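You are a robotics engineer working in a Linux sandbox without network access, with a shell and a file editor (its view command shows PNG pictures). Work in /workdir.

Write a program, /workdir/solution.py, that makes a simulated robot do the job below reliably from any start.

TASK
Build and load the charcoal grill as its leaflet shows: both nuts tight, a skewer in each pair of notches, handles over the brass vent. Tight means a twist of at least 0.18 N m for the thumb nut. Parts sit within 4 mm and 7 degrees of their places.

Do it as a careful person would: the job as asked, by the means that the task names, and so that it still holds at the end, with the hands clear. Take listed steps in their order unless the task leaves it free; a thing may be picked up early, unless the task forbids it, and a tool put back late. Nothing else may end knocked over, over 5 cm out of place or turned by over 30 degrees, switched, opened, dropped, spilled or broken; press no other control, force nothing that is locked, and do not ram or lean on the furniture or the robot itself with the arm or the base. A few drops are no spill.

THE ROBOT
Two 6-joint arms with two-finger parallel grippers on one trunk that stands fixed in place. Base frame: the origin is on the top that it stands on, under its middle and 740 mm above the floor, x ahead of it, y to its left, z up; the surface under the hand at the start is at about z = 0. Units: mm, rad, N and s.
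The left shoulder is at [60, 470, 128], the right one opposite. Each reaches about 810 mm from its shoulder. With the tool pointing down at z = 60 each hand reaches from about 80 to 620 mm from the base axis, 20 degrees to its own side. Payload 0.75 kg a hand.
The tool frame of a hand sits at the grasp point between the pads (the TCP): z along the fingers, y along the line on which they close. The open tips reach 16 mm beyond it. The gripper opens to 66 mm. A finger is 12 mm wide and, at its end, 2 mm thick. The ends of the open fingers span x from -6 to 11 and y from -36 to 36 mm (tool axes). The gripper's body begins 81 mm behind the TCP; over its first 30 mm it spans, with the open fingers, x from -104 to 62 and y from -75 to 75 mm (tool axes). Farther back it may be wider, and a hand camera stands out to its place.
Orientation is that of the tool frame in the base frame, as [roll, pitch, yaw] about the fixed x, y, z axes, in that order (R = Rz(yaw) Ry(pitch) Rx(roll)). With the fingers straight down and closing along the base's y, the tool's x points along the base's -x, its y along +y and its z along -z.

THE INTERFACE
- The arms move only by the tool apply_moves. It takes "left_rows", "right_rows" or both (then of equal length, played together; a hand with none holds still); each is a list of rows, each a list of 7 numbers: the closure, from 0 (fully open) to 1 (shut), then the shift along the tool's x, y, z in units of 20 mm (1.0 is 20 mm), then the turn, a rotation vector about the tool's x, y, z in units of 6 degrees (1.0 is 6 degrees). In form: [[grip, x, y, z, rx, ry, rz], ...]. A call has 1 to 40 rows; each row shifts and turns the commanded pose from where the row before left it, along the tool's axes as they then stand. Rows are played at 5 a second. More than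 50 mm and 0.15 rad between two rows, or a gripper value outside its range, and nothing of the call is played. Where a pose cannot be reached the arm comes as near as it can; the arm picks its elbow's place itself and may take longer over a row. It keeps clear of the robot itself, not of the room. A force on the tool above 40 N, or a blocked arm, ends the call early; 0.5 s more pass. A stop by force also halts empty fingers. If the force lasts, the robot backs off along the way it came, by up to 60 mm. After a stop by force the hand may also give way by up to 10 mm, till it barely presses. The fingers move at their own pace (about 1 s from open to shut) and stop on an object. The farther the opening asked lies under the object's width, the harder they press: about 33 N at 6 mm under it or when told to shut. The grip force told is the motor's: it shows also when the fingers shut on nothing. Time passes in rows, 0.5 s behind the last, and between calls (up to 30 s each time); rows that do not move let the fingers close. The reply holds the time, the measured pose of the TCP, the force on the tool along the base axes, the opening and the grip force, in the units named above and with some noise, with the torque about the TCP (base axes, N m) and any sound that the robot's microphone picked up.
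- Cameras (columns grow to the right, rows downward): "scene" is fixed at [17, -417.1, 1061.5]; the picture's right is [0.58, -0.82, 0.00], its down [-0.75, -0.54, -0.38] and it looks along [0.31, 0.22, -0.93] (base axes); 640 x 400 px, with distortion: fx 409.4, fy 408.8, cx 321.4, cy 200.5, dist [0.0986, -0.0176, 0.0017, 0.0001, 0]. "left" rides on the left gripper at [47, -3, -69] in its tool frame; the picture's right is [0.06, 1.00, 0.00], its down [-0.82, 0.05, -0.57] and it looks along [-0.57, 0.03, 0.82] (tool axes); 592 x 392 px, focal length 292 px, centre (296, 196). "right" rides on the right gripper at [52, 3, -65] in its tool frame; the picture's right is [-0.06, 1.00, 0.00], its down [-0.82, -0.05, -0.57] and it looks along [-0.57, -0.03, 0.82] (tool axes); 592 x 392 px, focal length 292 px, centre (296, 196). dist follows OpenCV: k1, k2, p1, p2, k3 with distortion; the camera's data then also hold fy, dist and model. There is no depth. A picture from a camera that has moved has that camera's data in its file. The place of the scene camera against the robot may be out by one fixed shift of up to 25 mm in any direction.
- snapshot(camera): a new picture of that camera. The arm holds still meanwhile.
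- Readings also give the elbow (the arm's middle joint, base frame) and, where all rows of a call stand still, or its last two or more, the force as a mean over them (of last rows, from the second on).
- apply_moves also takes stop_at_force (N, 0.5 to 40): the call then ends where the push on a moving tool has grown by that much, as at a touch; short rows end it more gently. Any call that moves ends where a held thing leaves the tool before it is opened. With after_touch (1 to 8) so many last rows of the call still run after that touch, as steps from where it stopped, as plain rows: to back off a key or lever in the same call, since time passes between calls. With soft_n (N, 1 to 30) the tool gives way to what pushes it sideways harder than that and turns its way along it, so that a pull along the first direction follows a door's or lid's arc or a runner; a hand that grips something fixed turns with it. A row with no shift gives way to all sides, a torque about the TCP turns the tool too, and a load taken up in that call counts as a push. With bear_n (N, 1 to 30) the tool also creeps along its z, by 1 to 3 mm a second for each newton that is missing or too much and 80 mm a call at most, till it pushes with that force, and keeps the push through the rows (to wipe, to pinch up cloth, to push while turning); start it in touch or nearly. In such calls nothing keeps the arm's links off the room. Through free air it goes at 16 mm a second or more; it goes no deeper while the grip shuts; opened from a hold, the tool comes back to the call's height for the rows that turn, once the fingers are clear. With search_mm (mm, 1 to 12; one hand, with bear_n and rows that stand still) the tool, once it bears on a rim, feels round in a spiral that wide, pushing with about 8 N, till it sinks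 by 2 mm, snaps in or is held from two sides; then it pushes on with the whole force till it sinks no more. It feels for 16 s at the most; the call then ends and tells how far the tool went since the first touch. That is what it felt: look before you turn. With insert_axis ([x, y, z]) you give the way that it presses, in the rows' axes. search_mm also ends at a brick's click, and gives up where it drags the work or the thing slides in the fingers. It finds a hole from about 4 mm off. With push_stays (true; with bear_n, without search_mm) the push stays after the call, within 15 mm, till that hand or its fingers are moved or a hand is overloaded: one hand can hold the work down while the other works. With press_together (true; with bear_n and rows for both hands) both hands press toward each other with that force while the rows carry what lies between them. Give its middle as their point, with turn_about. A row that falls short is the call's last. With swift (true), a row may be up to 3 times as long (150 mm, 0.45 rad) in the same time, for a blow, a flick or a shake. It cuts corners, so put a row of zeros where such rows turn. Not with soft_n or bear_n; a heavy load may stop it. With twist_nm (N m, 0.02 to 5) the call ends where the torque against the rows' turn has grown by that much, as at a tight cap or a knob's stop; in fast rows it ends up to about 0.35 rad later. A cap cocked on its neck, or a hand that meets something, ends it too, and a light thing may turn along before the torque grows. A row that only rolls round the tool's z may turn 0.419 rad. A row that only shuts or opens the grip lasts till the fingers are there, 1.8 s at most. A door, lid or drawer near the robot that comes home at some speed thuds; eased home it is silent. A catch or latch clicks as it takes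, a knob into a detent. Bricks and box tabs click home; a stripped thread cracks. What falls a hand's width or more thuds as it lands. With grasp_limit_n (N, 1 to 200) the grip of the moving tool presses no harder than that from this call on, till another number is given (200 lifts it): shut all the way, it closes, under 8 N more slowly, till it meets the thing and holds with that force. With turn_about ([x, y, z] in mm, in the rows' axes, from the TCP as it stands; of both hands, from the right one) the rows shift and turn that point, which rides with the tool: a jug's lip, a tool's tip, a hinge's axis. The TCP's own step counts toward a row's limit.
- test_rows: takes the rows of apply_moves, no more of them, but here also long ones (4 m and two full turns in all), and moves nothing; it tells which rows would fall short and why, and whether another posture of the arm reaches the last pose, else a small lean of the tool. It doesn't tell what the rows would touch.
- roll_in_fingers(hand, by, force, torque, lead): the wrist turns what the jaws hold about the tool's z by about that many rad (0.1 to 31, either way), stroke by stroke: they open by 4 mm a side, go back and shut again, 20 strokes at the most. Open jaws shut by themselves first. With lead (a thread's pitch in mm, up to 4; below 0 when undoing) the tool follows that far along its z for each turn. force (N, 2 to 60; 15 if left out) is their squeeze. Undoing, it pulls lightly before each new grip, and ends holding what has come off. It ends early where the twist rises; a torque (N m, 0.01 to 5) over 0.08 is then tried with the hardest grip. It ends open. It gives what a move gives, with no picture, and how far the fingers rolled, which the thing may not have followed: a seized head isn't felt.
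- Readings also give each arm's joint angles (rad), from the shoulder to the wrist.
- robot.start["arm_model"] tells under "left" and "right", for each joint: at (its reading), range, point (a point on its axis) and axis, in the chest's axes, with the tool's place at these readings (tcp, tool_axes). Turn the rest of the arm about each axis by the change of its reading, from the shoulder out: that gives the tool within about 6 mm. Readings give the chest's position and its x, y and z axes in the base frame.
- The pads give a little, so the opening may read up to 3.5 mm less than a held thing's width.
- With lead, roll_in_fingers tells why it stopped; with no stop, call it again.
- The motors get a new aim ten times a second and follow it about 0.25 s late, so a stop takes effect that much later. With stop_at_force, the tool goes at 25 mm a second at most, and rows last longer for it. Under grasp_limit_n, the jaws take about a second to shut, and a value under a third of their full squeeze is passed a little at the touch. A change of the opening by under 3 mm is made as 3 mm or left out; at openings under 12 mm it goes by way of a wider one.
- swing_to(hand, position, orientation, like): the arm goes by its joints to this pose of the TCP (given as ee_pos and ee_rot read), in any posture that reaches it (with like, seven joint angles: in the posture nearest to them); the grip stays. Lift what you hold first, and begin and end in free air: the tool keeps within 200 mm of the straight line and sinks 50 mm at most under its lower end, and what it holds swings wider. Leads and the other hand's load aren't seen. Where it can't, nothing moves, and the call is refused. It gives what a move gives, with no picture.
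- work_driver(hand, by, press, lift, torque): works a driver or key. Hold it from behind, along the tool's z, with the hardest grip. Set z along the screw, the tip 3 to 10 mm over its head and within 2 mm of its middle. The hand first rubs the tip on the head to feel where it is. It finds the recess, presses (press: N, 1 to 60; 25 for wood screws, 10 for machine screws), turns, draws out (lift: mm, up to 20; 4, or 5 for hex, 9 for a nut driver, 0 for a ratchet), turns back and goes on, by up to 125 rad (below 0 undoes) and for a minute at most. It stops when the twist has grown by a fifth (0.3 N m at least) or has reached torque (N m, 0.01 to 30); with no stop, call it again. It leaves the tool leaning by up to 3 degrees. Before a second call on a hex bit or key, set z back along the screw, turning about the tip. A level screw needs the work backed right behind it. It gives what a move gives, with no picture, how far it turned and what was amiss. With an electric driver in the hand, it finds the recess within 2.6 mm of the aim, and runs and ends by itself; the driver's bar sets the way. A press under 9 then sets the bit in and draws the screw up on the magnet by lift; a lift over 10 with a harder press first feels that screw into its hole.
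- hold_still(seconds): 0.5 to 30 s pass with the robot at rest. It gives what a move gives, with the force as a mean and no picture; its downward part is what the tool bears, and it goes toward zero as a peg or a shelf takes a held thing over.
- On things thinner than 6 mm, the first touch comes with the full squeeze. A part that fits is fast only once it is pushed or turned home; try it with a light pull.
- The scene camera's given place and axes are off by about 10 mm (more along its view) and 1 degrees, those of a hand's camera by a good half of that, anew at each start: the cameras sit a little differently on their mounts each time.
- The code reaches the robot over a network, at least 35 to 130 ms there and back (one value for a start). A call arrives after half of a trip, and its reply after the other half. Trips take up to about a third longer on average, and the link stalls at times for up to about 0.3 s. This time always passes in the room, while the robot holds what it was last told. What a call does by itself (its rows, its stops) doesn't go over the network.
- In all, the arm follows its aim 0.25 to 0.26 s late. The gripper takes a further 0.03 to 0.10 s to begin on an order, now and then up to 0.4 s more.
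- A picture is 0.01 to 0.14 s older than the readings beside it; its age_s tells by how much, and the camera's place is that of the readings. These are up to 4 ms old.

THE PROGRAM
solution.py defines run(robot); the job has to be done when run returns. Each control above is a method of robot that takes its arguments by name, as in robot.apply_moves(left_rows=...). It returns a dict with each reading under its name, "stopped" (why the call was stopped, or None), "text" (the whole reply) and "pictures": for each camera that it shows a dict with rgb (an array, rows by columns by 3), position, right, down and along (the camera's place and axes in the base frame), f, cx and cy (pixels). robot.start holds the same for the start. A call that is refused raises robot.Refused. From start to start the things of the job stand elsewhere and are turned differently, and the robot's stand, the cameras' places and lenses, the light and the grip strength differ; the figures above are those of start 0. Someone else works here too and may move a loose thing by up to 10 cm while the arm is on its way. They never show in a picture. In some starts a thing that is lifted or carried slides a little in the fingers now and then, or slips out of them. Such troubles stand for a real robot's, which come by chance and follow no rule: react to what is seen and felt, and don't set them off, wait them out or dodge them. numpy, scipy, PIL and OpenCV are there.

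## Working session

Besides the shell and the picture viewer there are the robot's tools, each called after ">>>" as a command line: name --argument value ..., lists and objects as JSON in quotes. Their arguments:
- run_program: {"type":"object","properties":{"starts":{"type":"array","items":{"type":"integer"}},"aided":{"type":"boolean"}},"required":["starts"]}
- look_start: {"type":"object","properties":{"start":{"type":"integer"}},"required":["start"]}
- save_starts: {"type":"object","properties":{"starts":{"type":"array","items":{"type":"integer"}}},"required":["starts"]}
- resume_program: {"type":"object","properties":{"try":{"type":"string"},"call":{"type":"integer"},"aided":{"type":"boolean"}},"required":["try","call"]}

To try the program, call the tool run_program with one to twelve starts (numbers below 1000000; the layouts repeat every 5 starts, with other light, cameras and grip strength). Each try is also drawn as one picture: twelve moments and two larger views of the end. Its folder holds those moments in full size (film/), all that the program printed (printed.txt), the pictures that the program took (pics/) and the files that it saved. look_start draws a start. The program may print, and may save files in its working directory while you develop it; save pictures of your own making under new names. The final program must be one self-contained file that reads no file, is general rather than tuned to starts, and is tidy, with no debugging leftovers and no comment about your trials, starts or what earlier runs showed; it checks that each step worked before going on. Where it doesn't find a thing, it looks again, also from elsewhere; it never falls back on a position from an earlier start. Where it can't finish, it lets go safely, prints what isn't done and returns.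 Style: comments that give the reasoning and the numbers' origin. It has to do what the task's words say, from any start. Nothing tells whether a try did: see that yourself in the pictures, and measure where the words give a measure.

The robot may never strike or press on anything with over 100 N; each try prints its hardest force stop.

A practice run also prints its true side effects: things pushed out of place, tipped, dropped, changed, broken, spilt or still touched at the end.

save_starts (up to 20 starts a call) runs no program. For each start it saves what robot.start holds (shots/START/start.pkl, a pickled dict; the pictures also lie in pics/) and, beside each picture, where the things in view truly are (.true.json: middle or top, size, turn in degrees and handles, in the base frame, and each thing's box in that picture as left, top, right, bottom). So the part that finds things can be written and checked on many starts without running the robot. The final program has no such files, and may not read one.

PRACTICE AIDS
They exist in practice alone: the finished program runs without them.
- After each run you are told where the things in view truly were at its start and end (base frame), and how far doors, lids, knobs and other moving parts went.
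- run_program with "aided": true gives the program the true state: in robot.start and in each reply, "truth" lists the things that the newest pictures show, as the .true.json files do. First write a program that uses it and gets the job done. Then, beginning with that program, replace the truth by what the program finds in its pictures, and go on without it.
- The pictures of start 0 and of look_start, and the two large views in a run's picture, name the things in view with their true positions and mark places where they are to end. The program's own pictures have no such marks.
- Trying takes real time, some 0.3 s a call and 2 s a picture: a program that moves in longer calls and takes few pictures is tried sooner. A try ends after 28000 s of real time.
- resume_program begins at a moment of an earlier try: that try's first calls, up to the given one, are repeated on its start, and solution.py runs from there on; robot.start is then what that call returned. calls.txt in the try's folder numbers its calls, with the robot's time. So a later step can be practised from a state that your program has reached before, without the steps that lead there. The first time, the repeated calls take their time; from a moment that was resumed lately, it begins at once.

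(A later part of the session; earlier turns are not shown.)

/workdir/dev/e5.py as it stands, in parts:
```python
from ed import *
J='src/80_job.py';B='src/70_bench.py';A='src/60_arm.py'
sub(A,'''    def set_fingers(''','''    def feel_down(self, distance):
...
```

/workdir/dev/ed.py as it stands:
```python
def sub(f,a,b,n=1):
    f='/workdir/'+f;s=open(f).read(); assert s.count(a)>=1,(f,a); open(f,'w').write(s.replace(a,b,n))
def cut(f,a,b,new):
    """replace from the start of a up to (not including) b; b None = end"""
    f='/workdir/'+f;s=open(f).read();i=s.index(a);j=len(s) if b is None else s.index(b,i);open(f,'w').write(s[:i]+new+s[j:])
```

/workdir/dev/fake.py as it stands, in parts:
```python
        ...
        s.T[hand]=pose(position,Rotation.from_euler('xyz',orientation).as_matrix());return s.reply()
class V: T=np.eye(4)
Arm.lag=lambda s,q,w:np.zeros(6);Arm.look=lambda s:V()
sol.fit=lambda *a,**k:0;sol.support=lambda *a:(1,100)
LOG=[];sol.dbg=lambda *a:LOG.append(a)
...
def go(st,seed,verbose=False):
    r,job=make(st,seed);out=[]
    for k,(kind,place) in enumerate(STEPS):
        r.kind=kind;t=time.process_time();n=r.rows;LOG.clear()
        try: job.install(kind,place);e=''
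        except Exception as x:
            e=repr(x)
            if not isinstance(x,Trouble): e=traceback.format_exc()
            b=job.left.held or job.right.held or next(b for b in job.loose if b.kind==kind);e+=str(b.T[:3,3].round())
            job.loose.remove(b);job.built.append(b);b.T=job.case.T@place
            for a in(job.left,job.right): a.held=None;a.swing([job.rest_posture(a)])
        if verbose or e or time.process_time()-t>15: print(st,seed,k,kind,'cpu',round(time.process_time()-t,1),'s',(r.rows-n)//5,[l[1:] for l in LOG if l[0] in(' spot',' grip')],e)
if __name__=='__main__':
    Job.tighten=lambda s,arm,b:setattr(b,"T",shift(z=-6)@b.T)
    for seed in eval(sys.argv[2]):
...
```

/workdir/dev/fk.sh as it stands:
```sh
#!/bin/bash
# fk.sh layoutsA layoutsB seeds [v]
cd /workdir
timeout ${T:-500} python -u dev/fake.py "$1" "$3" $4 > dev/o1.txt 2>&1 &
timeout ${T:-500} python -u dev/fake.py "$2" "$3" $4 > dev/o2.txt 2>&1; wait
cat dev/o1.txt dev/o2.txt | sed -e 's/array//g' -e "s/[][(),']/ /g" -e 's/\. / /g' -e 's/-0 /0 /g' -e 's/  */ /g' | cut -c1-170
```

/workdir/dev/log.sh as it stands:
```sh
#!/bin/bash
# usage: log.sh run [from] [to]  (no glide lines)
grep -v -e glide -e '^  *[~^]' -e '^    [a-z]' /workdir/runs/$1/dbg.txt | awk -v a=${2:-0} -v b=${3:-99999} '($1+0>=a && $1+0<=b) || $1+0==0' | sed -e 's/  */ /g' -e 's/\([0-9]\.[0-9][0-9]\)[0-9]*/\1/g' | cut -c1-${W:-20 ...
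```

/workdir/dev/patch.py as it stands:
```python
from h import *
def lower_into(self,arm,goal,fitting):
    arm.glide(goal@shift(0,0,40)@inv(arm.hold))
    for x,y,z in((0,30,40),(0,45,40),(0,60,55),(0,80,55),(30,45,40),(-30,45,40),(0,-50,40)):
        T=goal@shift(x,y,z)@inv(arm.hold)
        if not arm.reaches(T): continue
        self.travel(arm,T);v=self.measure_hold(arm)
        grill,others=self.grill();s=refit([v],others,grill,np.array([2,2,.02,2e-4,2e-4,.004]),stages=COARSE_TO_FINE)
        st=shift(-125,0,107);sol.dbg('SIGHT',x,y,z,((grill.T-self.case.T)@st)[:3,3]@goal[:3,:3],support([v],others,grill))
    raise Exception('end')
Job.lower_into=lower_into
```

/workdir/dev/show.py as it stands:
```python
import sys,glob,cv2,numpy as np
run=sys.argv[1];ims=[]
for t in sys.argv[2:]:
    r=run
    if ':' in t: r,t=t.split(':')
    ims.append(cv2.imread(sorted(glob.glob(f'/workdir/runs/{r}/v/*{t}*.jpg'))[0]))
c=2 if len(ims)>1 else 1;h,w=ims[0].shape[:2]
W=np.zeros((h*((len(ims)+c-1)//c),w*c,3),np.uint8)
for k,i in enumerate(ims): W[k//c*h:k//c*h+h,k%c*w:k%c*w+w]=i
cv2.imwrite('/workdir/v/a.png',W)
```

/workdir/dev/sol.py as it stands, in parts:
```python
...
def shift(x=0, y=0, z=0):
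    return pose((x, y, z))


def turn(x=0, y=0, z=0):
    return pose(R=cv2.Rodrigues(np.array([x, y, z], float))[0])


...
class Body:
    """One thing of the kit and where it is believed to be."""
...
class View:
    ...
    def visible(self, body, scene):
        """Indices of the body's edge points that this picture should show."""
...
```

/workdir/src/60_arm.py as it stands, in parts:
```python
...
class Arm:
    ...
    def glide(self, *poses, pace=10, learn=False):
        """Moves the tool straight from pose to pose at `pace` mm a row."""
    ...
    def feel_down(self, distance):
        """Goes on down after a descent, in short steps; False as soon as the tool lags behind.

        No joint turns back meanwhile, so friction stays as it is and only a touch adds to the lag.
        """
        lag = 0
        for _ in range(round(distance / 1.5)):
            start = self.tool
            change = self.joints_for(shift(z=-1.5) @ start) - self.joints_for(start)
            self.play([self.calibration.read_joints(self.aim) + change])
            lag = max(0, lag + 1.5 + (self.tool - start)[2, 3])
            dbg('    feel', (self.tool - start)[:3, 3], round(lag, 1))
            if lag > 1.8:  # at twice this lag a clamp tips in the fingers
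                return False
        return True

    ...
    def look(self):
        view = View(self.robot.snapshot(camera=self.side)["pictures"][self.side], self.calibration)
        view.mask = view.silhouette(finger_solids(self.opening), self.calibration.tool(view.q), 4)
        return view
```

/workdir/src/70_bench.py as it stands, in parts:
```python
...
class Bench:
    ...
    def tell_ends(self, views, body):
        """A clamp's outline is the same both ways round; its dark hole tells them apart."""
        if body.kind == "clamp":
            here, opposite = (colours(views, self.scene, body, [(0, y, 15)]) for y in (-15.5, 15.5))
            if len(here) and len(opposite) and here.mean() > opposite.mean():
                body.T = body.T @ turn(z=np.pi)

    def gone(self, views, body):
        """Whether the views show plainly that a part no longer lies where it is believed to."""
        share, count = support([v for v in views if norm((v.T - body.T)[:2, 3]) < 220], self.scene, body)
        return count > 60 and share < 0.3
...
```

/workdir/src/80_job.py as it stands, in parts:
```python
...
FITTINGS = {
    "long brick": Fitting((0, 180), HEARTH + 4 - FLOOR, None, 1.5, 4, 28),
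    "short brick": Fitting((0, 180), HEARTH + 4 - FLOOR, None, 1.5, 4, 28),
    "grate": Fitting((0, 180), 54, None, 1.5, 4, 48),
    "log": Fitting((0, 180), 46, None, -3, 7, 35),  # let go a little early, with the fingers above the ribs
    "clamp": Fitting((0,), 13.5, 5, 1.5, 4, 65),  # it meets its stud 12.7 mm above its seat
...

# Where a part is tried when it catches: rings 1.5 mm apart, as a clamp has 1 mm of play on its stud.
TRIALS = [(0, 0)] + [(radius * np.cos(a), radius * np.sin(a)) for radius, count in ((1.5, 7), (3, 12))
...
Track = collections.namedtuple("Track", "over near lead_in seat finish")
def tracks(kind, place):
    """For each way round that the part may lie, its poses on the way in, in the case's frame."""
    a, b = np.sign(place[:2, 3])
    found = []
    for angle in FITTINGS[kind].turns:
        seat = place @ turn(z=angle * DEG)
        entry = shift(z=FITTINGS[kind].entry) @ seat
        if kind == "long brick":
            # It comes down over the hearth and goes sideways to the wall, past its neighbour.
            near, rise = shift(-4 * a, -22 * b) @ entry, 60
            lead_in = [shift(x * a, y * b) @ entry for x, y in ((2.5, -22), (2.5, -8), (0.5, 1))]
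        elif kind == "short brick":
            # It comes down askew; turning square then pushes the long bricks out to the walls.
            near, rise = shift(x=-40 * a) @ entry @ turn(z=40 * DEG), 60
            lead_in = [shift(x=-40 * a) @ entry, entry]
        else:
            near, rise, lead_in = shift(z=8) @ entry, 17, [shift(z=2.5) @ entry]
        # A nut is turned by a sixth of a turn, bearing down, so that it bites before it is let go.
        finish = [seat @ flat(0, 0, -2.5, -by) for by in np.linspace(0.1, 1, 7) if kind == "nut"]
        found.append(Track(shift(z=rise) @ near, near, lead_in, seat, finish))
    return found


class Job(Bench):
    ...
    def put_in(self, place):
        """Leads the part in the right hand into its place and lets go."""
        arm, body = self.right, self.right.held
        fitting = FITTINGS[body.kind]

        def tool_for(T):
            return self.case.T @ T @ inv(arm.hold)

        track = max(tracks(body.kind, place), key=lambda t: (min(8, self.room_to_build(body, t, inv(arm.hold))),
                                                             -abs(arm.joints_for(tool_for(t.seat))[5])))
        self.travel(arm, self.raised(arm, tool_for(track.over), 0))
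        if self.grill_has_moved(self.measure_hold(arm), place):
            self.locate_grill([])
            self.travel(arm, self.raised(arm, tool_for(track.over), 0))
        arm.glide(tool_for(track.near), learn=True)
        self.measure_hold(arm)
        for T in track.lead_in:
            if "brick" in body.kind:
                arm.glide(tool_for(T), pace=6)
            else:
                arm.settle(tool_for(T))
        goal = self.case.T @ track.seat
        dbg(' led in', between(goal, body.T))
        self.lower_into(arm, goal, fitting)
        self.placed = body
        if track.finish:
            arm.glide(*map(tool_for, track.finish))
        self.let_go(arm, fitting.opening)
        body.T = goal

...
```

```bash
cd /workdir && dev/log.sh 042_start26 | grep -e SIGHT -e Error; python dev/show.py 042_start26 $(dev/log.sh 042_start26 | grep SIGHT | awk '{printf "0%s_hold\n",$1}' | sed -n '2p;3p;5p;6p')
```

```text
562 SIGHT 0 30 40 [ 0.9 -0.3 0. ] (0.57, 24)
565 SIGHT 0 45 40 [ 1.5 -0.8 0. ] (0.75, 61)
568 SIGHT 0 60 55 [ 1. -0.2 0. ] (0.78, 84)
571 SIGHT 0 80 55 [-0.2 0.1 -0. ] (0.66, 146)
574 SIGHT 30 45 40 [ 1.4 -1. -0. ] (0.56, 77)
577 SIGHT -30 45 40 [0.6 0.2 0. ] (0.51, 85)
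580 SIGHT 0 -50 40 [-2.6 -0.8 -0. ] (0.86, 29)
```

View /workdir/v/a.png

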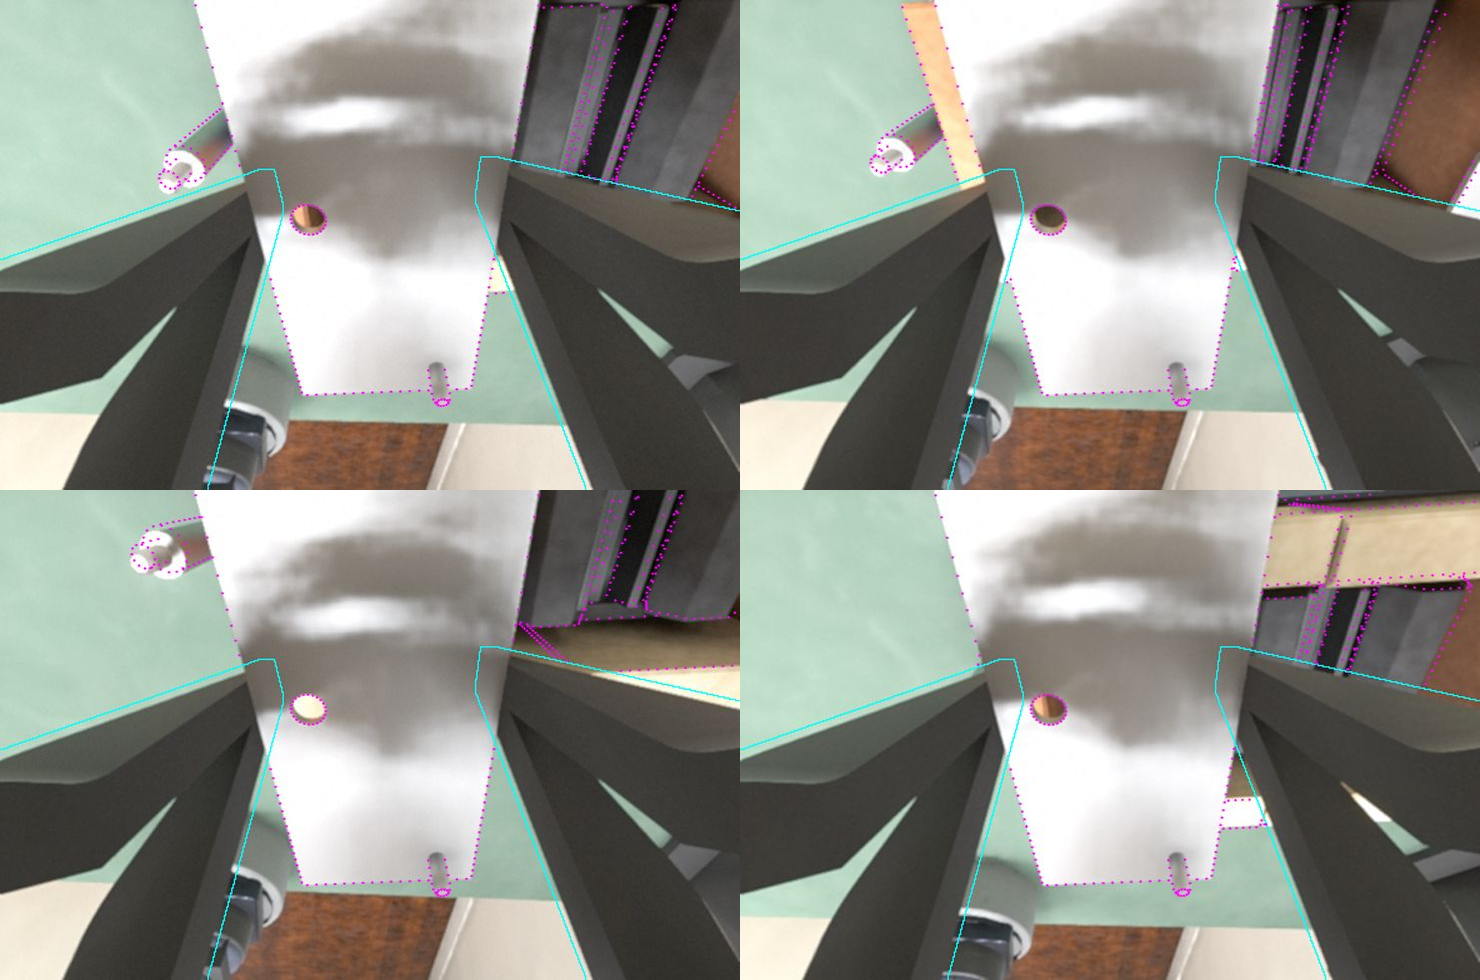

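```bash
cd /workdir && : > dev/patch.py && cat > dev/e6.py <<'E'
from ed import *
J='src/80_job.py';B='src/70_bench.py';A='src/60_arm.py'
sub(J,'''        entry = shift(z=FITTINGS[kind].entry) @ seat
''','''        entry = shift(z=FITTINGS[kind].entry) @ seat
        near, rise, lead_in = shift(z=10) @ entry, shift(z=17), [shift(z=2.5) @ entry]
''')
sub(J,'''@ entry, 60
''','''@ entry, shift(z=60)
''')
sub(J,"turn(z=40 * DEG), 60","turn(z=40 * DEG), shift(z=60)")
sub(J,'''        else:
            near, rise, lead_in = shift(z=8) @ entry, 17, [shift(z=2.5) @ entry]
''','''        elif kind == "clamp":
            rise = shift(-45 * a, 0, 19)  # from there the camera sees the stud beside it
''')
sub(J,"Track(shift(z=rise) @ near","Track(rise @ near")
sub(J,'''        fitting = FITTINGS[body.kind]

        def tool_for(T):
            return self.case.T @ T @ inv(arm.hold)
''','''        fitting, correction = FITTINGS[body.kind], np.eye(4)

        def tool_for(T):
            return self.case.T @ correction @ T @ inv(arm.hold)
''')
sub(J,'''        arm.glide(tool_for(track.near), learn=True)
''','''        if body.kind == "clamp":
            # Seen from nearly the same posture, the stud shares the arm's remaining error.
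            case = Body("case", self.case.T)
            fit([arm.look()], [b for b in self.scene if b is not self.case], {case: np.r_[2, 2, FIXED[2:]]}, slack=FIXED)
            correction = inv(self.case.T) @ case.T
            dbg(' stud', correction[:3, 3] @ place[:3, :3])
        arm.glide(tool_for(track.near), learn=True)
''')
sub(J,"goal = self.case.T @ track.seat","goal = self.case.T @ correction @ track.seat")
cut(J,"# Where a part is tried","Track = ",'''# Where a part is tried when it catches: a sunflower spiral with about 1.2 mm between neighbours,
# since a clamp has 1 mm of play on its stud.
TRIALS = [(0, 0)] + [0.65 * np.sqrt(k + 1) * turn(z=2.4 * k)[:2, 0] for k in range(1, 20)]

''')
sub(A,"if lag > 1.8:  # at twice this lag a clamp tips in the fingers","if lag > 2:  # from 3.5 mm on a clamp tips in the fingers")
F='dev/fake.py'
sub(F,"class V: T=np.eye(4)","class V:\n    T=np.eye(4)\n    def visible(s,*a): return []")
E
cd dev; python e6.py; cd ..; dev/fk.sh "[20,21,22]" "[23,24]" "[0]"
```

```text
20 0 12 nut cpu 5.6 s 56 right 46 -7 0 0 0 3 Traceback most recent call last :
 File "/workdir/dev/fake.py" line 48 in go
 try: job.install kind place ;e= 
 ~~~~~~~~~~~^^^^^^^^^^^^
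 File "/workdir/dev/sol.py" line 1571 in install
 self.lose body 
 ~~~~~~~~~^^^^^^
 File "/workdir/dev/sol.py" line 1189 in lose
 self.search body.kind body.T :3 3 
 ~~~~~~~~~~~^^^^^^^^^^^^^^^^^^^^^^^^^^
 File "/workdir/dev/sol.py" line 1179 in search
 for body in discover views self.things + self.room + self.own_body self.missing area :
 ~~~~~~~~^^^^^^^^^^^^^^^^^^^^^^^^^^^^^^^^^^^^^^^^^^^^^^^^^^^^^^^^^^^^^^^^^^^^
 File "/workdir/dev/sol.py" line 758 in discover
 for score T in Survey views known area .candidates kind SHAPES kind lie missing.count kind + 4 :
 ~~~~~~^^^^^^^^^^^^^^^^^^^^
 File "/workdir/dev/sol.py" line 605 in __init__
 self.open = 1 - np.max v.mask + v.silhouette b.shape.solids b.T 2 for b in known axis=0 
 ^^^^^^
AttributeError: V object has no attribute mask 
 431 -263 0 
Traceback most recent call last :
 File "/workdir/dev/fake.py" line 48 in go
 try: job.install kind place ;e= 
 ~~~~~~~~~~~^^^^^^^^^^^^
 File "/workdir/dev/sol.py" line 1562 in install
 self.fetch kind place 
 ~~~~~~~~~~^^^^^^^^^^^^^
 File "/workdir/dev/sol.py" line 1463 in fetch
 self.search kind 
 ~~~~~~~~~~~^^^^^^
 File "/workdir/dev/sol.py" line 1179 in search
 for body in discover views self.things + self.room + self.own_body self.missing area :
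 ~~~~~~~~^^^^^^^^^^^^^^^^^^^^^^^^^^^^^^^^^^^^^^^^^^^^^^^^^^^^^^^^^^^^^^^^^^^^
 File "/workdir/dev/sol.py" line 758 in discover
 for score T in Survey views known area .candidates kind SHAPES kind lie missing.count kind + 4 :
 ~~~~~~^^^^^^^^^^^^^^^^^^^^
 File "/workdir/dev/sol.py" line 605 in __init__
 self.open = 1 - np.max v.mask + v.silhouette b.shape.solids b.T 2 for b in known axis=0 
 ^^^^^^
AttributeError: V object has no attribute mask 

During handling of the above exception another exception occurred:

Traceback most recent call last :
 File "/workdir/dev/fake.py" line 59 in <module>
 for st in eval sys.argv 1 : go st seed len sys.argv >3 
 ~~^^^^^^^^^^^^^^^^^^^^^^^^^
 File "/workdir/dev/fake.py" line 52 in go
 b=job.left.held or job.right.held or next b for b in job.loose if b.kind==kind ;e+=str b.T :3 3 .round 
 ~~~~^^^^^^^^^^^^^^^^^^^^^^^^^^^^^^^^^^^^^^
StopIteration
23 0 12 nut cpu 3.0 s 54 right 46 0 0 0 0 3 Traceback most recent call last :
 File "/workdir/dev/fake.py" line 48 in go
 try: job.install kind place ;e= 
 ~~~~~~~~~~~^^^^^^^^^^^^
 File "/workdir/dev/sol.py" line 1571 in install
 self.lose body 
 ~~~~~~~~~^^^^^^
 File "/workdir/dev/sol.py" line 1189 in lose
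 self.search body.kind body.T :3 3 
 ~~~~~~~~~~~^^^^^^^^^^^^^^^^^^^^^^^^^^
 File "/workdir/dev/sol.py" line 1179 in search
 for body in discover views self.things + self.room + self.own_body self.missing area :
 ~~~~~~~~^^^^^^^^^^^^^^^^^^^^^^^^^^^^^^^^^^^^^^^^^^^^^^^^^^^^^^^^^^^^^^^^^^^^
 File "/workdir/dev/sol.py" line 758 in discover
 for score T in Survey views known area .candidates kind SHAPES kind lie missing.count kind + 4 :
 ~~~~~~^^^^^^^^^^^^^^^^^^^^
 File "/workdir/dev/sol.py" line 605 in __init__
 self.open = 1 - np.max v.mask + v.silhouette b.shape.solids b.T 2 for b in known axis=0 
 ^^^^^^
AttributeError: V object has no attribute mask 
 482 -273 0 
Traceback most recent call last :
 File "/workdir/dev/fake.py" line 48 in go
 try: job.install kind place ;e= 
 ~~~~~~~~~~~^^^^^^^^^^^^
 File "/workdir/dev/sol.py" line 1562 in install
 self.fetch kind place 
 ~~~~~~~~~~^^^^^^^^^^^^^
 File "/workdir/dev/sol.py" line 1463 in fetch
 self.search kind 
 ~~~~~~~~~~~^^^^^^
 File "/workdir/dev/sol.py" line 1179 in search
 for body in discover views self.things + self.room + self.own_body self.missing area :
 ~~~~~~~~^^^^^^^^^^^^^^^^^^^^^^^^^^^^^^^^^^^^^^^^^^^^^^^^^^^^^^^^^^^^^^^^^^^^
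 File "/workdir/dev/sol.py" line 758 in discover
 for score T in Survey views known area .candidates kind SHAPES kind lie missing.count kind + 4 :
 ~~~~~~^^^^^^^^^^^^^^^^^^^^
 File "/workdir/dev/sol.py" line 605 in __init__
 self.open = 1 - np.max v.mask + v.silhouette b.shape.solids b.T 2 for b in known axis=0 
 ^^^^^^
AttributeError: V object has no attribute mask 

During handling of the above exception another exception occurred:

Traceback most recent call last :
 File "/workdir/dev/fake.py" line 59 in <module>
 for st in eval sys.argv 1 : go st seed len sys.argv >3 
 ~~^^^^^^^^^^^^^^^^^^^^^^^^^
 File "/workdir/dev/fake.py" line 52 in go
 b=job.left.held or job.right.held or next b for b in job.loose if b.kind==kind ;e+=str b.T :3 3 .round 
 ~~~~^^^^^^^^^^^^^^^^^^^^^^^^^^^^^^^^^^^^^^
StopIteration
```

```bash
cd /workdir && sed -i 's/shift(z=-6)@b.T)$/shift(z=-6)@b.T) or True/; s/traceback.format_exc()/traceback.format_exc()[-300:]/' dev/fake.py && dev/fk.sh "[20,21,22]" "[23,24]" "[0]" | head -20
```

```text
20 0 14 rest cpu 18.4 s 62 right 22 -15 17 -76 0 7 200 80 -30 right 34 0 0 0 0 2 
```

>>> run_program --starts '[25,29,31,32,33,34]' --aided true

```text
start 25: the program ran to its end; ended at 2105 s after 1098 calls; force stops 0; side effects: none; picture: runs/043_start25/film.png
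truly, at the start (base frame, mm): grill case middle [248.0, -140.0, 53.0], turned -90.0 degrees; long firebrick middle [273.0, 31.0, 39.0], turned 4.0 degrees; long firebrick middle [275.0, 89.0, 39.0], turned -18.0 degrees; long firebrick middle [412.0, 37.0, 39.0], turned -14.0 degrees; long firebrick middle [407.0, 101.0, 39.0], turned -6.0 degrees; short firebrick middle [211.0, 144.0, 39.0], turned 6.0 degrees; short firebrick middle [367.0, 154.0, 39.0], turned -2.0 degrees; fire grate middle [491.0, -469.0, 9.0], turned -76.0 degrees; charcoal log middle [483.0, -41.0, 13.0], turned 0.0 degrees; charcoal log middle [383.0, -89.0, 13.0], turned -1.0 degrees; charcoal log middle [482.0, -241.0, 13.0], turned 0.0 degrees; brick clamp middle [262.0, 220.0, 14.0], turned -80.0 degrees; brick clamp middle [425.0, 244.0, 14.0], turned -118.0 degrees; skewer rest middle [339.0, -194.0, 10.0], turned -91.0 degrees; skewer rest middle [437.0, -115.0, 10.0], turned -94.0 degrees; tuna skewer middle [254.0, -392.0, 15.0], turned -65.0 degrees
truly, at the end (base frame, mm): grill case middle [248.0, -140.0, 53.0], turned -90.0 degrees; long firebrick middle [300.0, -194.0, 55.0], turned 90.0 degrees; long firebrick middle [301.0, -87.0, 55.0], turned -90.0 degrees; long firebrick middle [195.0, -194.0, 55.0], turned -90.0 degrees; long firebrick middle [195.0, -86.0, 55.0], turned 90.0 degrees; short firebrick middle [247.0, -237.0, 55.0], turned 0.0 degrees; short firebrick middle [247.0, -42.0, 55.0], turned 0.0 degrees; fire grate middle [247.0, -141.0, 49.0], turned -90.0 degrees; charcoal log middle [249.0, -141.0, 60.0], turned 90.0 degrees; charcoal log middle [253.0, -196.0, 60.0], turned -91.0 degrees; charcoal log middle [253.0, -86.0, 60.0], turned -90.0 degrees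; brick clamp middle [247.0, -249.0, 95.0], turned -90.0 degrees; brick clamp middle [249.0, -31.0, 95.0], turned 90.0 degrees; skewer rest middle [303.0, -139.0, 107.0], turned 90.0 degrees; skewer rest middle [193.0, -140.0, 107.0], turned -90.0 degrees; tuna skewer middle [233.0, -77.0, 110.0], turned -90.0 degrees
Trouble: a long brick slipped out of the fingers.
Trouble: the fingers missed the log.
Trouble: a log was not where it had been.
A log sits a little off its place, where the fingers can't get at it.
A log sits a little off its place, where the fingers can't get at it.
Trouble: a log slipped out of the fingers.
Trouble: the right arm can't reach there.
Trouble: a skewer slipped out of the fingers.

start 29: the program ran to its end; ended at 1886 s after 855 calls; force stops 0; side effects: none; picture: runs/043_start29/film.png
truly, at the start (base frame, mm): grill case middle [271.0, -159.0, 53.0], turned -98.0 degrees; long firebrick middle [287.0, 47.0, 39.0], turned -21.0 degrees; long firebrick middle [170.0, 137.0, 39.0], turned -10.0 degrees; long firebrick middle [423.0, 56.0, 39.0], turned 1.0 degrees; long firebrick middle [419.0, 111.0, 39.0], turned -6.0 degrees; short firebrick middle [306.0, 122.0, 39.0], turned -12.0 degrees; short firebrick middle [483.0, 150.0, 39.0], turned -2.0 degrees; fire grate middle [509.0, -459.0, 9.0], turned -58.0 degrees; charcoal log middle [491.0, -27.0, 13.0], turned 10.0 degrees; charcoal log middle [492.0, -137.0, 13.0], turned -2.0 degrees; charcoal log middle [486.0, -267.0, 13.0], turned -9.0 degrees; brick clamp middle [306.0, 261.0, 14.0], turned -108.0 degrees; brick clamp middle [522.0, 247.0, 14.0], turned -108.0 degrees; skewer rest middle [399.0, -93.0, 10.0], turned -89.0 degrees; skewer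 rest middle [440.0, -94.0, 10.0], turned -91.0 degrees; tuna skewer middle [299.0, -405.0, 15.0], turned -92.0 degrees
truly, at the end (base frame, mm): grill case middle [283.0, -158.0, 53.0], turned -103.0 degrees; long firebrick middle [321.0, -223.0, 55.0], turned -103.0 degrees; long firebrick middle [211.0, -4.0, 9.0], turned -160.0 degrees; long firebrick middle [185.0, 69.0, 9.0], turned 20.0 degrees; long firebrick middle [198.0, 37.0, 27.0], turned 1.0 degrees; short firebrick middle [306.0, 122.0, 39.0], turned -12.0 degrees; short firebrick middle [483.0, 150.0, 39.0], turned -2.0 degrees; fire grate middle [509.0, -459.0, 9.0], turned -58.0 degrees; charcoal log middle [491.0, -27.0, 13.0], turned 10.0 degrees; charcoal log middle [492.0, -137.0, 13.0], turned -2.0 degrees; charcoal log middle [486.0, -267.0, 13.0], turned -9.0 degrees; brick clamp middle [306.0, 261.0, 14.0], turned -108.0 degrees; brick clamp middle [522.0, 247.0, 14.0], turned -108.0 degrees; skewer rest middle [399.0, -93.0, 10.0], turned -89.0 degrees; skewer rest middle [440.0, -94.0, 10.0], turned -91.0 degrees; tuna skewer middle [299.0, -405.0, 15.0], turned -92.0 degrees
Trouble: the long brick does not go in.
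Trouble: a long brick was not where it had been.
Trouble: row 1 steps farther than a row can; nothing moved.
Trouble: a long brick was not where it had been.
Trouble: no hand gets a grip on the long brick.
Trouble: no hand gets a grip on the long brick.
Trouble: no hand gets a grip on the long brick.
Trouble: no hand gets a grip on the long brick.

start 31: the program ran to its end; ended at 1797 s after 995 calls; force stops 0; side effects: none; picture: runs/043_start31/film.png
truly, at the start (base frame, mm): grill case middle [286.0, -145.0, 53.0], turned -78.0 degrees; long firebrick middle [182.0, 18.0, 39.0], turned 6.0 degrees; long firebrick middle [187.0, 81.0, 39.0], turned -29.0 degrees; long firebrick middle [460.0, 85.0, 39.0], turned -5.0 degrees; long firebrick middle [365.0, 133.0, 39.0], turned 1.0 degrees; short firebrick middle [159.0, 186.0, 39.0], turned 18.0 degrees; short firebrick middle [437.0, 221.0, 39.0], turned -21.0 degrees; fire grate middle [527.0, -399.0, 9.0], turned -82.0 degrees; charcoal log middle [496.0, 6.0, 13.0], turned 5.0 degrees; charcoal log middle [504.0, -94.0, 13.0], turned 5.0 degrees; charcoal log middle [515.0, -245.0, 13.0], turned 20.0 degrees; brick clamp middle [172.0, 288.0, 14.0], turned -65.0 degrees; brick clamp middle [382.0, 326.0, 14.0], turned -87.0 degrees; skewer rest middle [401.0, -82.0, 10.0], turned -79.0 degrees; skewer rest middle [458.0, -57.0, 10.0], turned -88.0 degrees; tuna skewer middle [350.0, -379.0, 15.0], turned -85.0 degrees
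truly, at the end (base frame, mm): grill case middle [286.0, -145.0, 53.0], turned -78.0 degrees; long firebrick middle [348.0, -187.0, 55.0], turned 102.0 degrees; long firebrick middle [327.0, -83.0, 55.0], turned -78.0 degrees; long firebrick middle [223.0, -105.0, 55.0], turned -78.0 degrees; long firebrick middle [245.0, -209.0, 55.0], turned 102.0 degrees; short firebrick middle [305.0, -241.0, 55.0], turned 12.0 degrees; short firebrick middle [266.0, -49.0, 55.0], turned -168.0 degrees; fire grate middle [285.0, -145.0, 49.0], turned -78.0 degrees; charcoal log middle [287.0, -144.0, 60.0], turned 103.0 degrees; charcoal log middle [276.0, -91.0, 60.0], turned 102.0 degrees; charcoal log middle [297.0, -198.0, 60.0], turned -78.0 degrees; brick clamp middle [309.0, -252.0, 95.0], turned -78.0 degrees; brick clamp middle [264.0, -38.0, 95.0], turned 102.0 degrees; skewer rest middle [339.0, -134.0, 107.0], turned -78.0 degrees; skewer rest middle [233.0, -157.0, 107.0], turned -78.0 degrees; tuna skewer middle [258.0, -88.0, 110.0], turned -78.0 degrees
Trouble: a short brick was not where it had been.
Trouble: a log was not where it had been.
Trouble: the fingers missed the log.
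Trouble: a log was not where it had been.

start 32: the program ran to its end; ended at 1985 s after 942 calls; force stops 1, the hardest at 42 N; side effects: none; picture: runs/043_start32/film.png
truly, at the start (base frame, mm): grill case middle [270.0, -140.0, 53.0], turned -98.0 degrees; long firebrick middle [256.0, 42.0, 39.0], turned 2.0 degrees; long firebrick middle [233.0, 103.0, 39.0], turned -13.0 degrees; long firebrick middle [447.0, 46.0, 39.0], turned 1.0 degrees; long firebrick middle [407.0, 100.0, 39.0], turned -6.0 degrees; short firebrick middle [231.0, 153.0, 39.0], turned -11.0 degrees; short firebrick middle [346.0, 173.0, 39.0], turned -23.0 degrees; fire grate middle [459.0, -471.0, 9.0], turned -86.0 degrees; charcoal log middle [497.0, -20.0, 13.0], turned 13.0 degrees; charcoal log middle [484.0, -153.0, 13.0], turned 9.0 degrees; charcoal log middle [489.0, -242.0, 13.0], turned -12.0 degrees; brick clamp middle [194.0, 246.0, 14.0], turned -117.0 degrees; brick clamp middle [589.0, 129.0, 14.0], turned -58.0 degrees; skewer rest middle [382.0, -159.0, 10.0], turned -97.0 degrees; skewer rest middle [437.0, -166.0, 10.0], turned -90.0 degrees; tuna skewer middle [276.0, -363.0, 15.0], turned -89.0 degrees
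truly, at the end (base frame, mm): grill case middle [277.0, -139.0, 53.0], turned -100.0 degrees; long firebrick middle [318.0, -201.0, 55.0], turned 80.0 degrees; long firebrick middle [222.0, 29.0, 9.0], turned -141.0 degrees; long firebrick middle [135.0, 74.0, 9.0], turned 34.0 degrees; long firebrick middle [163.0, 35.0, 27.0], turned 34.0 degrees; short firebrick middle [231.0, 153.0, 39.0], turned -11.0 degrees; short firebrick middle [346.0, 173.0, 39.0], turned -23.0 degrees; fire grate middle [459.0, -471.0, 9.0], turned -86.0 degrees; charcoal log middle [497.0, -20.0, 13.0], turned 13.0 degrees; charcoal log middle [484.0, -153.0, 13.0], turned 9.0 degrees; charcoal log middle [489.0, -242.0, 13.0], turned -12.0 degrees; brick clamp middle [194.0, 246.0, 14.0], turned -117.0 degrees; brick clamp middle [589.0, 129.0, 14.0], turned -58.0 degrees; skewer rest middle [382.0, -159.0, 10.0], turned -97.0 degrees; skewer rest middle [437.0, -166.0, 10.0], turned -90.0 degrees; tuna skewer middle [276.0, -363.0, 15.0], turned -89.0 degrees
Trouble: the right arm was stopped in row 5 (right hand): the force on the tool passed its limit at 42 N (the readings are from after the stop); the commanded pose is now the measured one.
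Trouble: a long brick was not where it had been.
Trouble: a long brick was not where it had been.
Trouble: a long brick was not where it had been.
Trouble: no hand gets a grip on the long brick.
Trouble: no hand gets a grip on the long brick.
Trouble: no hand gets a grip on the long brick.
Trouble: no hand gets a grip on the long brick.

start 33: the program ran to its end; ended at 1903 s after 993 calls; force stops 0; side effects: none; picture: runs/043_start33/film.png
truly, at the start (base frame, mm): grill case middle [259.0, -138.0, 53.0], turned -72.0 degrees; long firebrick middle [181.0, 43.0, 39.0], turned -3.0 degrees; long firebrick middle [207.0, 135.0, 39.0], turned -1.0 degrees; long firebrick middle [419.0, 71.0, 39.0], turned 5.0 degrees; long firebrick middle [367.0, 128.0, 39.0], turned 7.0 degrees; short firebrick middle [281.0, 189.0, 39.0], turned -3.0 degrees; short firebrick middle [393.0, 193.0, 39.0], turned 5.0 degrees; fire grate middle [533.0, -399.0, 9.0], turned -97.0 degrees; charcoal log middle [492.0, -8.0, 13.0], turned 1.0 degrees; charcoal log middle [495.0, -95.0, 13.0], turned 5.0 degrees; charcoal log middle [507.0, -181.0, 13.0], turned 9.0 degrees; brick clamp middle [273.0, 251.0, 14.0], turned -81.0 degrees; brick clamp middle [457.0, 278.0, 14.0], turned -108.0 degrees; skewer rest middle [382.0, -73.0, 10.0], turned -85.0 degrees; skewer rest middle [448.0, -96.0, 10.0], turned -80.0 degrees; tuna skewer middle [347.0, -354.0, 15.0], turned -101.0 degrees
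truly, at the end (base frame, mm): grill case middle [258.0, -139.0, 53.0], turned -72.0 degrees; long firebrick middle [325.0, -172.0, 55.0], turned -72.0 degrees; long firebrick middle [292.0, -71.0, 55.0], turned -72.0 degrees; long firebrick middle [225.0, -206.0, 55.0], turned 108.0 degrees; long firebrick middle [191.0, -103.0, 55.0], turned 108.0 degrees; short firebrick middle [289.0, -232.0, 55.0], turned -162.0 degrees; short firebrick middle [227.0, -46.0, 55.0], turned 18.0 degrees; fire grate middle [258.0, -139.0, 49.0], turned 108.0 degrees; charcoal log middle [259.0, -138.0, 60.0], turned 108.0 degrees; charcoal log middle [240.0, -87.0, 60.0], turned -72.0 degrees; charcoal log middle [275.0, -191.0, 60.0], turned -72.0 degrees; brick clamp middle [293.0, -243.0, 95.0], turned -72.0 degrees; brick clamp middle [225.0, -33.0, 95.0], turned 108.0 degrees; skewer rest middle [311.0, -121.0, 107.0], turned -72.0 degrees; skewer rest middle [207.0, -156.0, 107.0], turned -72.0 degrees; tuna skewer middle [224.0, -84.0, 110.0], turned -72.0 degrees
Trouble: the grate does not lie right in the fingers.
Trouble: a grate was not where it had been.

start 34: the program ran to its end; ended at 2354 s after 1183 calls; force stops 0; side effects: none; picture: runs/043_start34/film.png
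truly, at the start (base frame, mm): grill case middle [271.0, -159.0, 53.0], turned -98.0 degrees; long firebrick middle [287.0, 47.0, 39.0], turned -21.0 degrees; long firebrick middle [170.0, 137.0, 39.0], turned -10.0 degrees; long firebrick middle [423.0, 56.0, 39.0], turned 1.0 degrees; long firebrick middle [419.0, 111.0, 39.0], turned -6.0 degrees; short firebrick middle [306.0, 122.0, 39.0], turned -12.0 degrees; short firebrick middle [483.0, 150.0, 39.0], turned -2.0 degrees; fire grate middle [509.0, -459.0, 9.0], turned -58.0 degrees; charcoal log middle [491.0, -27.0, 13.0], turned 10.0 degrees; charcoal log middle [492.0, -137.0, 13.0], turned -2.0 degrees; charcoal log middle [486.0, -267.0, 13.0], turned -9.0 degrees; brick clamp middle [306.0, 261.0, 14.0], turned -108.0 degrees; brick clamp middle [522.0, 247.0, 14.0], turned -108.0 degrees; skewer rest middle [399.0, -93.0, 10.0], turned -89.0 degrees; skewer rest middle [440.0, -94.0, 10.0], turned -91.0 degrees; tuna skewer middle [299.0, -405.0, 15.0], turned -92.0 degrees
truly, at the end (base frame, mm): grill case middle [271.0, -159.0, 53.0], turned -98.0 degrees; long firebrick middle [316.0, -220.0, 55.0], turned -98.0 degrees; long firebrick middle [330.0, -114.0, 55.0], turned -98.0 degrees; long firebrick middle [210.0, -205.0, 55.0], turned 82.0 degrees; long firebrick middle [225.0, -99.0, 55.0], turned -98.0 degrees; short firebrick middle [257.0, -255.0, 55.0], turned 172.0 degrees; short firebrick middle [283.0, -62.0, 55.0], turned -8.0 degrees; fire grate middle [271.0, -159.0, 49.0], turned 82.0 degrees; charcoal log middle [275.0, -158.0, 60.0], turned 81.0 degrees; charcoal log middle [279.0, -104.0, 60.0], turned -98.0 degrees; charcoal log middle [264.0, -212.0, 60.0], turned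 -99.0 degrees; brick clamp middle [255.0, -266.0, 95.0], turned -98.0 degrees; brick clamp middle [286.0, -51.0, 95.0], turned 78.0 degrees; skewer rest middle [323.0, -168.0, 107.0], turned -98.0 degrees; skewer rest middle [217.0, -151.0, 107.0], turned -98.0 degrees; tuna skewer middle [265.0, -96.0, 110.0], turned -99.0 degrees
Trouble: the fingers missed the rest.
Trouble: a rest was not where it had been.
```

```bash
cd /workdir; cat > dev/st.sh <<'E'
#!/bin/bash
# st.sh run step [lines]
W=${W:-130} /workdir/dev/log.sh $1 | awk -v k=$2 '/== STEP/{p=($4==k)} p' | grep -v ' feel ' | sed 's/ -*0\. -*0\. -*0\. *\]/]/' | head -${3:-60}
E
chmod +x dev/st.sh; dev/st.sh 043_start29 0; dev/st.sh 043_start29 1 50 | grep -v 'long brick \[(' | awk '/lowered/{n++; if(n>4) next} 1'; dev/st.sh 043_start32 0; dev/st.sh 043_start32 1 22
```

```text
97 == STEP 0 long brick t 257.6 real 328 cpu 54
97 grip right 44 [-0. 0.] [ 0. 0. 54.]
102 check long brick [-0.4 -0.1 -0.] [('long brick', 1.0, 68.0), ('long brick', 0.0, 0.0), ('long brick', 0.8, 167.0), 
107 gripped long brick 17.3
109 hold long brick [ 1.3 0. -0.4 0.1 0.9 0. ] 1.0 17.3
112 hold long brick [-0.9 0. -0.2 0.1 -0.6 0.1] 0.84 17.3
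112 sight [-0.3 -0.3 -0.] (0.79, 187)
114 hold long brick [-0.5 0. 0.7 0.1 -0.6 -0. ] 1.0 17.3
117 led in [ 1.2 -0.8 28.3]
120 lowered 0 0 -0.52 [ 2.3 -0.5 -0.5] 17.3
121 hold long brick [ 0.8 0. -0.5 0. 0.3 -0. ] 0.93 17.3
129 grill [-0.1 -0.1 0. -0. 0. -0.1] 0.67
129 placed long brick [ 2.4 0.3 -0.5 -0. 0.6 -0.1] 0.91
129 == STEP 1 long brick t 326.0 real 388 cpu 56
129 grip left 44 [-0. 0.] [ 0. 0. 54.]
134 check long brick [ 0.1 0. -0.] [('long brick', 1.0, 66.0), ('short brick', 0.0, 0.0)]
137 gripped long brick 17.3
139 hold long brick [ 1.1 -0. -4.4 0. 0.1 0. ] 0.95 17.3
139 spot [200. 0.] 180
142 hold long brick [ 0.1 0. -0.4 -0. 0.1 0. ] 0.95 17.3
146 grip right 44 [-0. 0.] [ 0. 0. 54.]
151 check long brick [-1.8 -0.8 -0.] [('long brick', 1.0, 66.0)]
157 gripped long brick 17.3
159 hold long brick [ 1.8 0. -1.1 0.1 -0.9 -0.1] 0.93 17.3
162 hold long brick [ 8.6 0. -5.6 -0. 1.5 -0. ] 0.76 17.3
162 sight [ 0.7 -0.1 0. -0. 0. -0.1] (0.76, 152)
164 TRUTH differs long brick [ 308. -124. 83.] yaw -98.0 tilt 0 11
164 hold long brick [-8.9 0.1 -1.5 -0.1 0.9 0.1] 0.94 17.3
167 led in [ 3.7 16.3 28.]
168 lowered 0 0 23.62 [ 4. 16.2 23.6] 17.3
174 lowered -0.7 0.6 24.44 [ 5.7 14.7 24.4] 17.3
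180 lowered 0.1 -1.1 25.95 [ 8.1 13.6 25.9] 17.6
186 lowered 0.8 1.0 26.28 [ 8.4 12.4 26.3] 17.6
279 TROUBLE the long brick does not go in
280 TRUTH differs case [ 283. -158. 53.] yaw -103.0 tilt 0 13
282 spot [200. 0.] 0
285 hold long brick [-9. -0.2 0.8 0.5 7.5 -0.9] 0.96 17.3
291 grip right 30 [-0. 0.] [ 0. 0. 54.]
295 TRUTH differs long brick [226. -19. 39.] yaw -179.0 tilt 18 31
295 check long brick [0. 0. 0.] [('long brick', 0.0, 24.0), ('short brick', 0.0, 0.0)]
304 searching ['long brick'] [256.8 -16.6 0. ]
312 searching ['long brick'] [256.8 -16.6 0. ]
344 searching ['long brick'] [256.8 -16.6 0. ]
344 TROUBLE a long brick was not where it had been
130 == STEP 0 long brick t 315.3 real 380 cpu 52
130 grip right 44 [-0. 0.] [ 0. 0. 54.]
135 TRUTH differs clamp [194. 246. 14.] yaw -117.0 tilt 0 409
135 check long brick [-0.1 -0.2 0.] [('long brick', 1.0, 74.0), ('long brick', 0.9, 72.0), ('short brick', 0.98, 59.0)]
143 gripped long brick 17.4
145 hold long brick [-1.8 0.1 1.5 -0.1 1.9 -0.1] 0.91 17.4
148 hold long brick [ 0.3 -0.1 -0.3 0.3 -0.2 0. ] 0.91 17.3
148 sight [-0.1 0.1 -0. -0. -0. 0.1] (1.0, 140)
150 hold long brick [-0.2 0.6 0.7 0.2 -0.4 0.1] 0.94 17.3
153 led in [-0.3 -0.5 28.4]
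156 lowered 0 0 1.42 [ 3. 0. 1.4] 17.4
157 hold long brick [ 0.6 -0. -0.9 0.1 0.7 -0. ] 0.98 17.4
165 grill [-0.1 -0.3 0.] 0.81
165 placed long brick [ 3.7 -0.1 -1.5 -0.1 0.3 0.1] 0.98
169 grill [-0.1 -0.1 0.] 0.81
169 placed long brick [ 3.6 -0.1 -1.4 -0. 0.2 0.1] 0.98
169 == STEP 1 long brick t 392.4 real 452 cpu 54
169 grip left 44 [-0. 0.] [ 0. 0. 54.]
174 check long brick [ 0.2 0.2 -0.] [('long brick', 1.0, 66.0), ('short brick', 0.65, 148.0), ('short brick', 0.0, 0.0)]
177 gripped long brick 17.3
179 hold long brick [ 2.2 0. -0. -0.1 -0.1 0.1] 1.0 17.3
179 spot [180. 0.] -150
182 hold long brick [-0.3 0. -0.3 -0. 0.2 -0. ] 1.0 17.3
186 grip right 44 [-0. 0.] [ 0. 0. 54.]
191 check long brick [-2.7 -1.2 -0.] [('long brick', 0.9, 127.0)]
196 gripped long brick 17.3
198 hold long brick [ 1.8 -0.1 -0.7 0.1 -0.2 -0.1] 0.94 17.3
201 hold long brick [0.3 0.6 0.3 0.1 0. 0.2] 0.93 17.3
201 sight [ 0.5 -0.3 0. -0. 0. 0.1] (0.98, 146)
203 hold long brick [-0.4 0.1 -0. 0.1 0.3 -0.2] 1.0 17.3
206 led in [ 1.5 16.8 26.7]
207 lowered 0 0 24.25 [ 2.3 16.2 24.3] 17.5
213 lowered -0.7 0.6 25.40 [ 4.7 14.7 25.4] 17.6
219 lowered 0.1 -1.1 26.91 [ 7.8 13.1 26.9] 17.8
225 lowered 0.8 1.0 27.85 [ 8.4 13.1 27.9] 17.8
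231 lowered -1.4 -0.3 27.76 [ 8.7 11.7 27.8] 18.0
237 lowered 1.3 -0.9 28.78 [10. 9.4 28.8] 18.4
243 lowered -0.4 1.7 29.29 [ 8.6 9.3 29.3] 18.7
```

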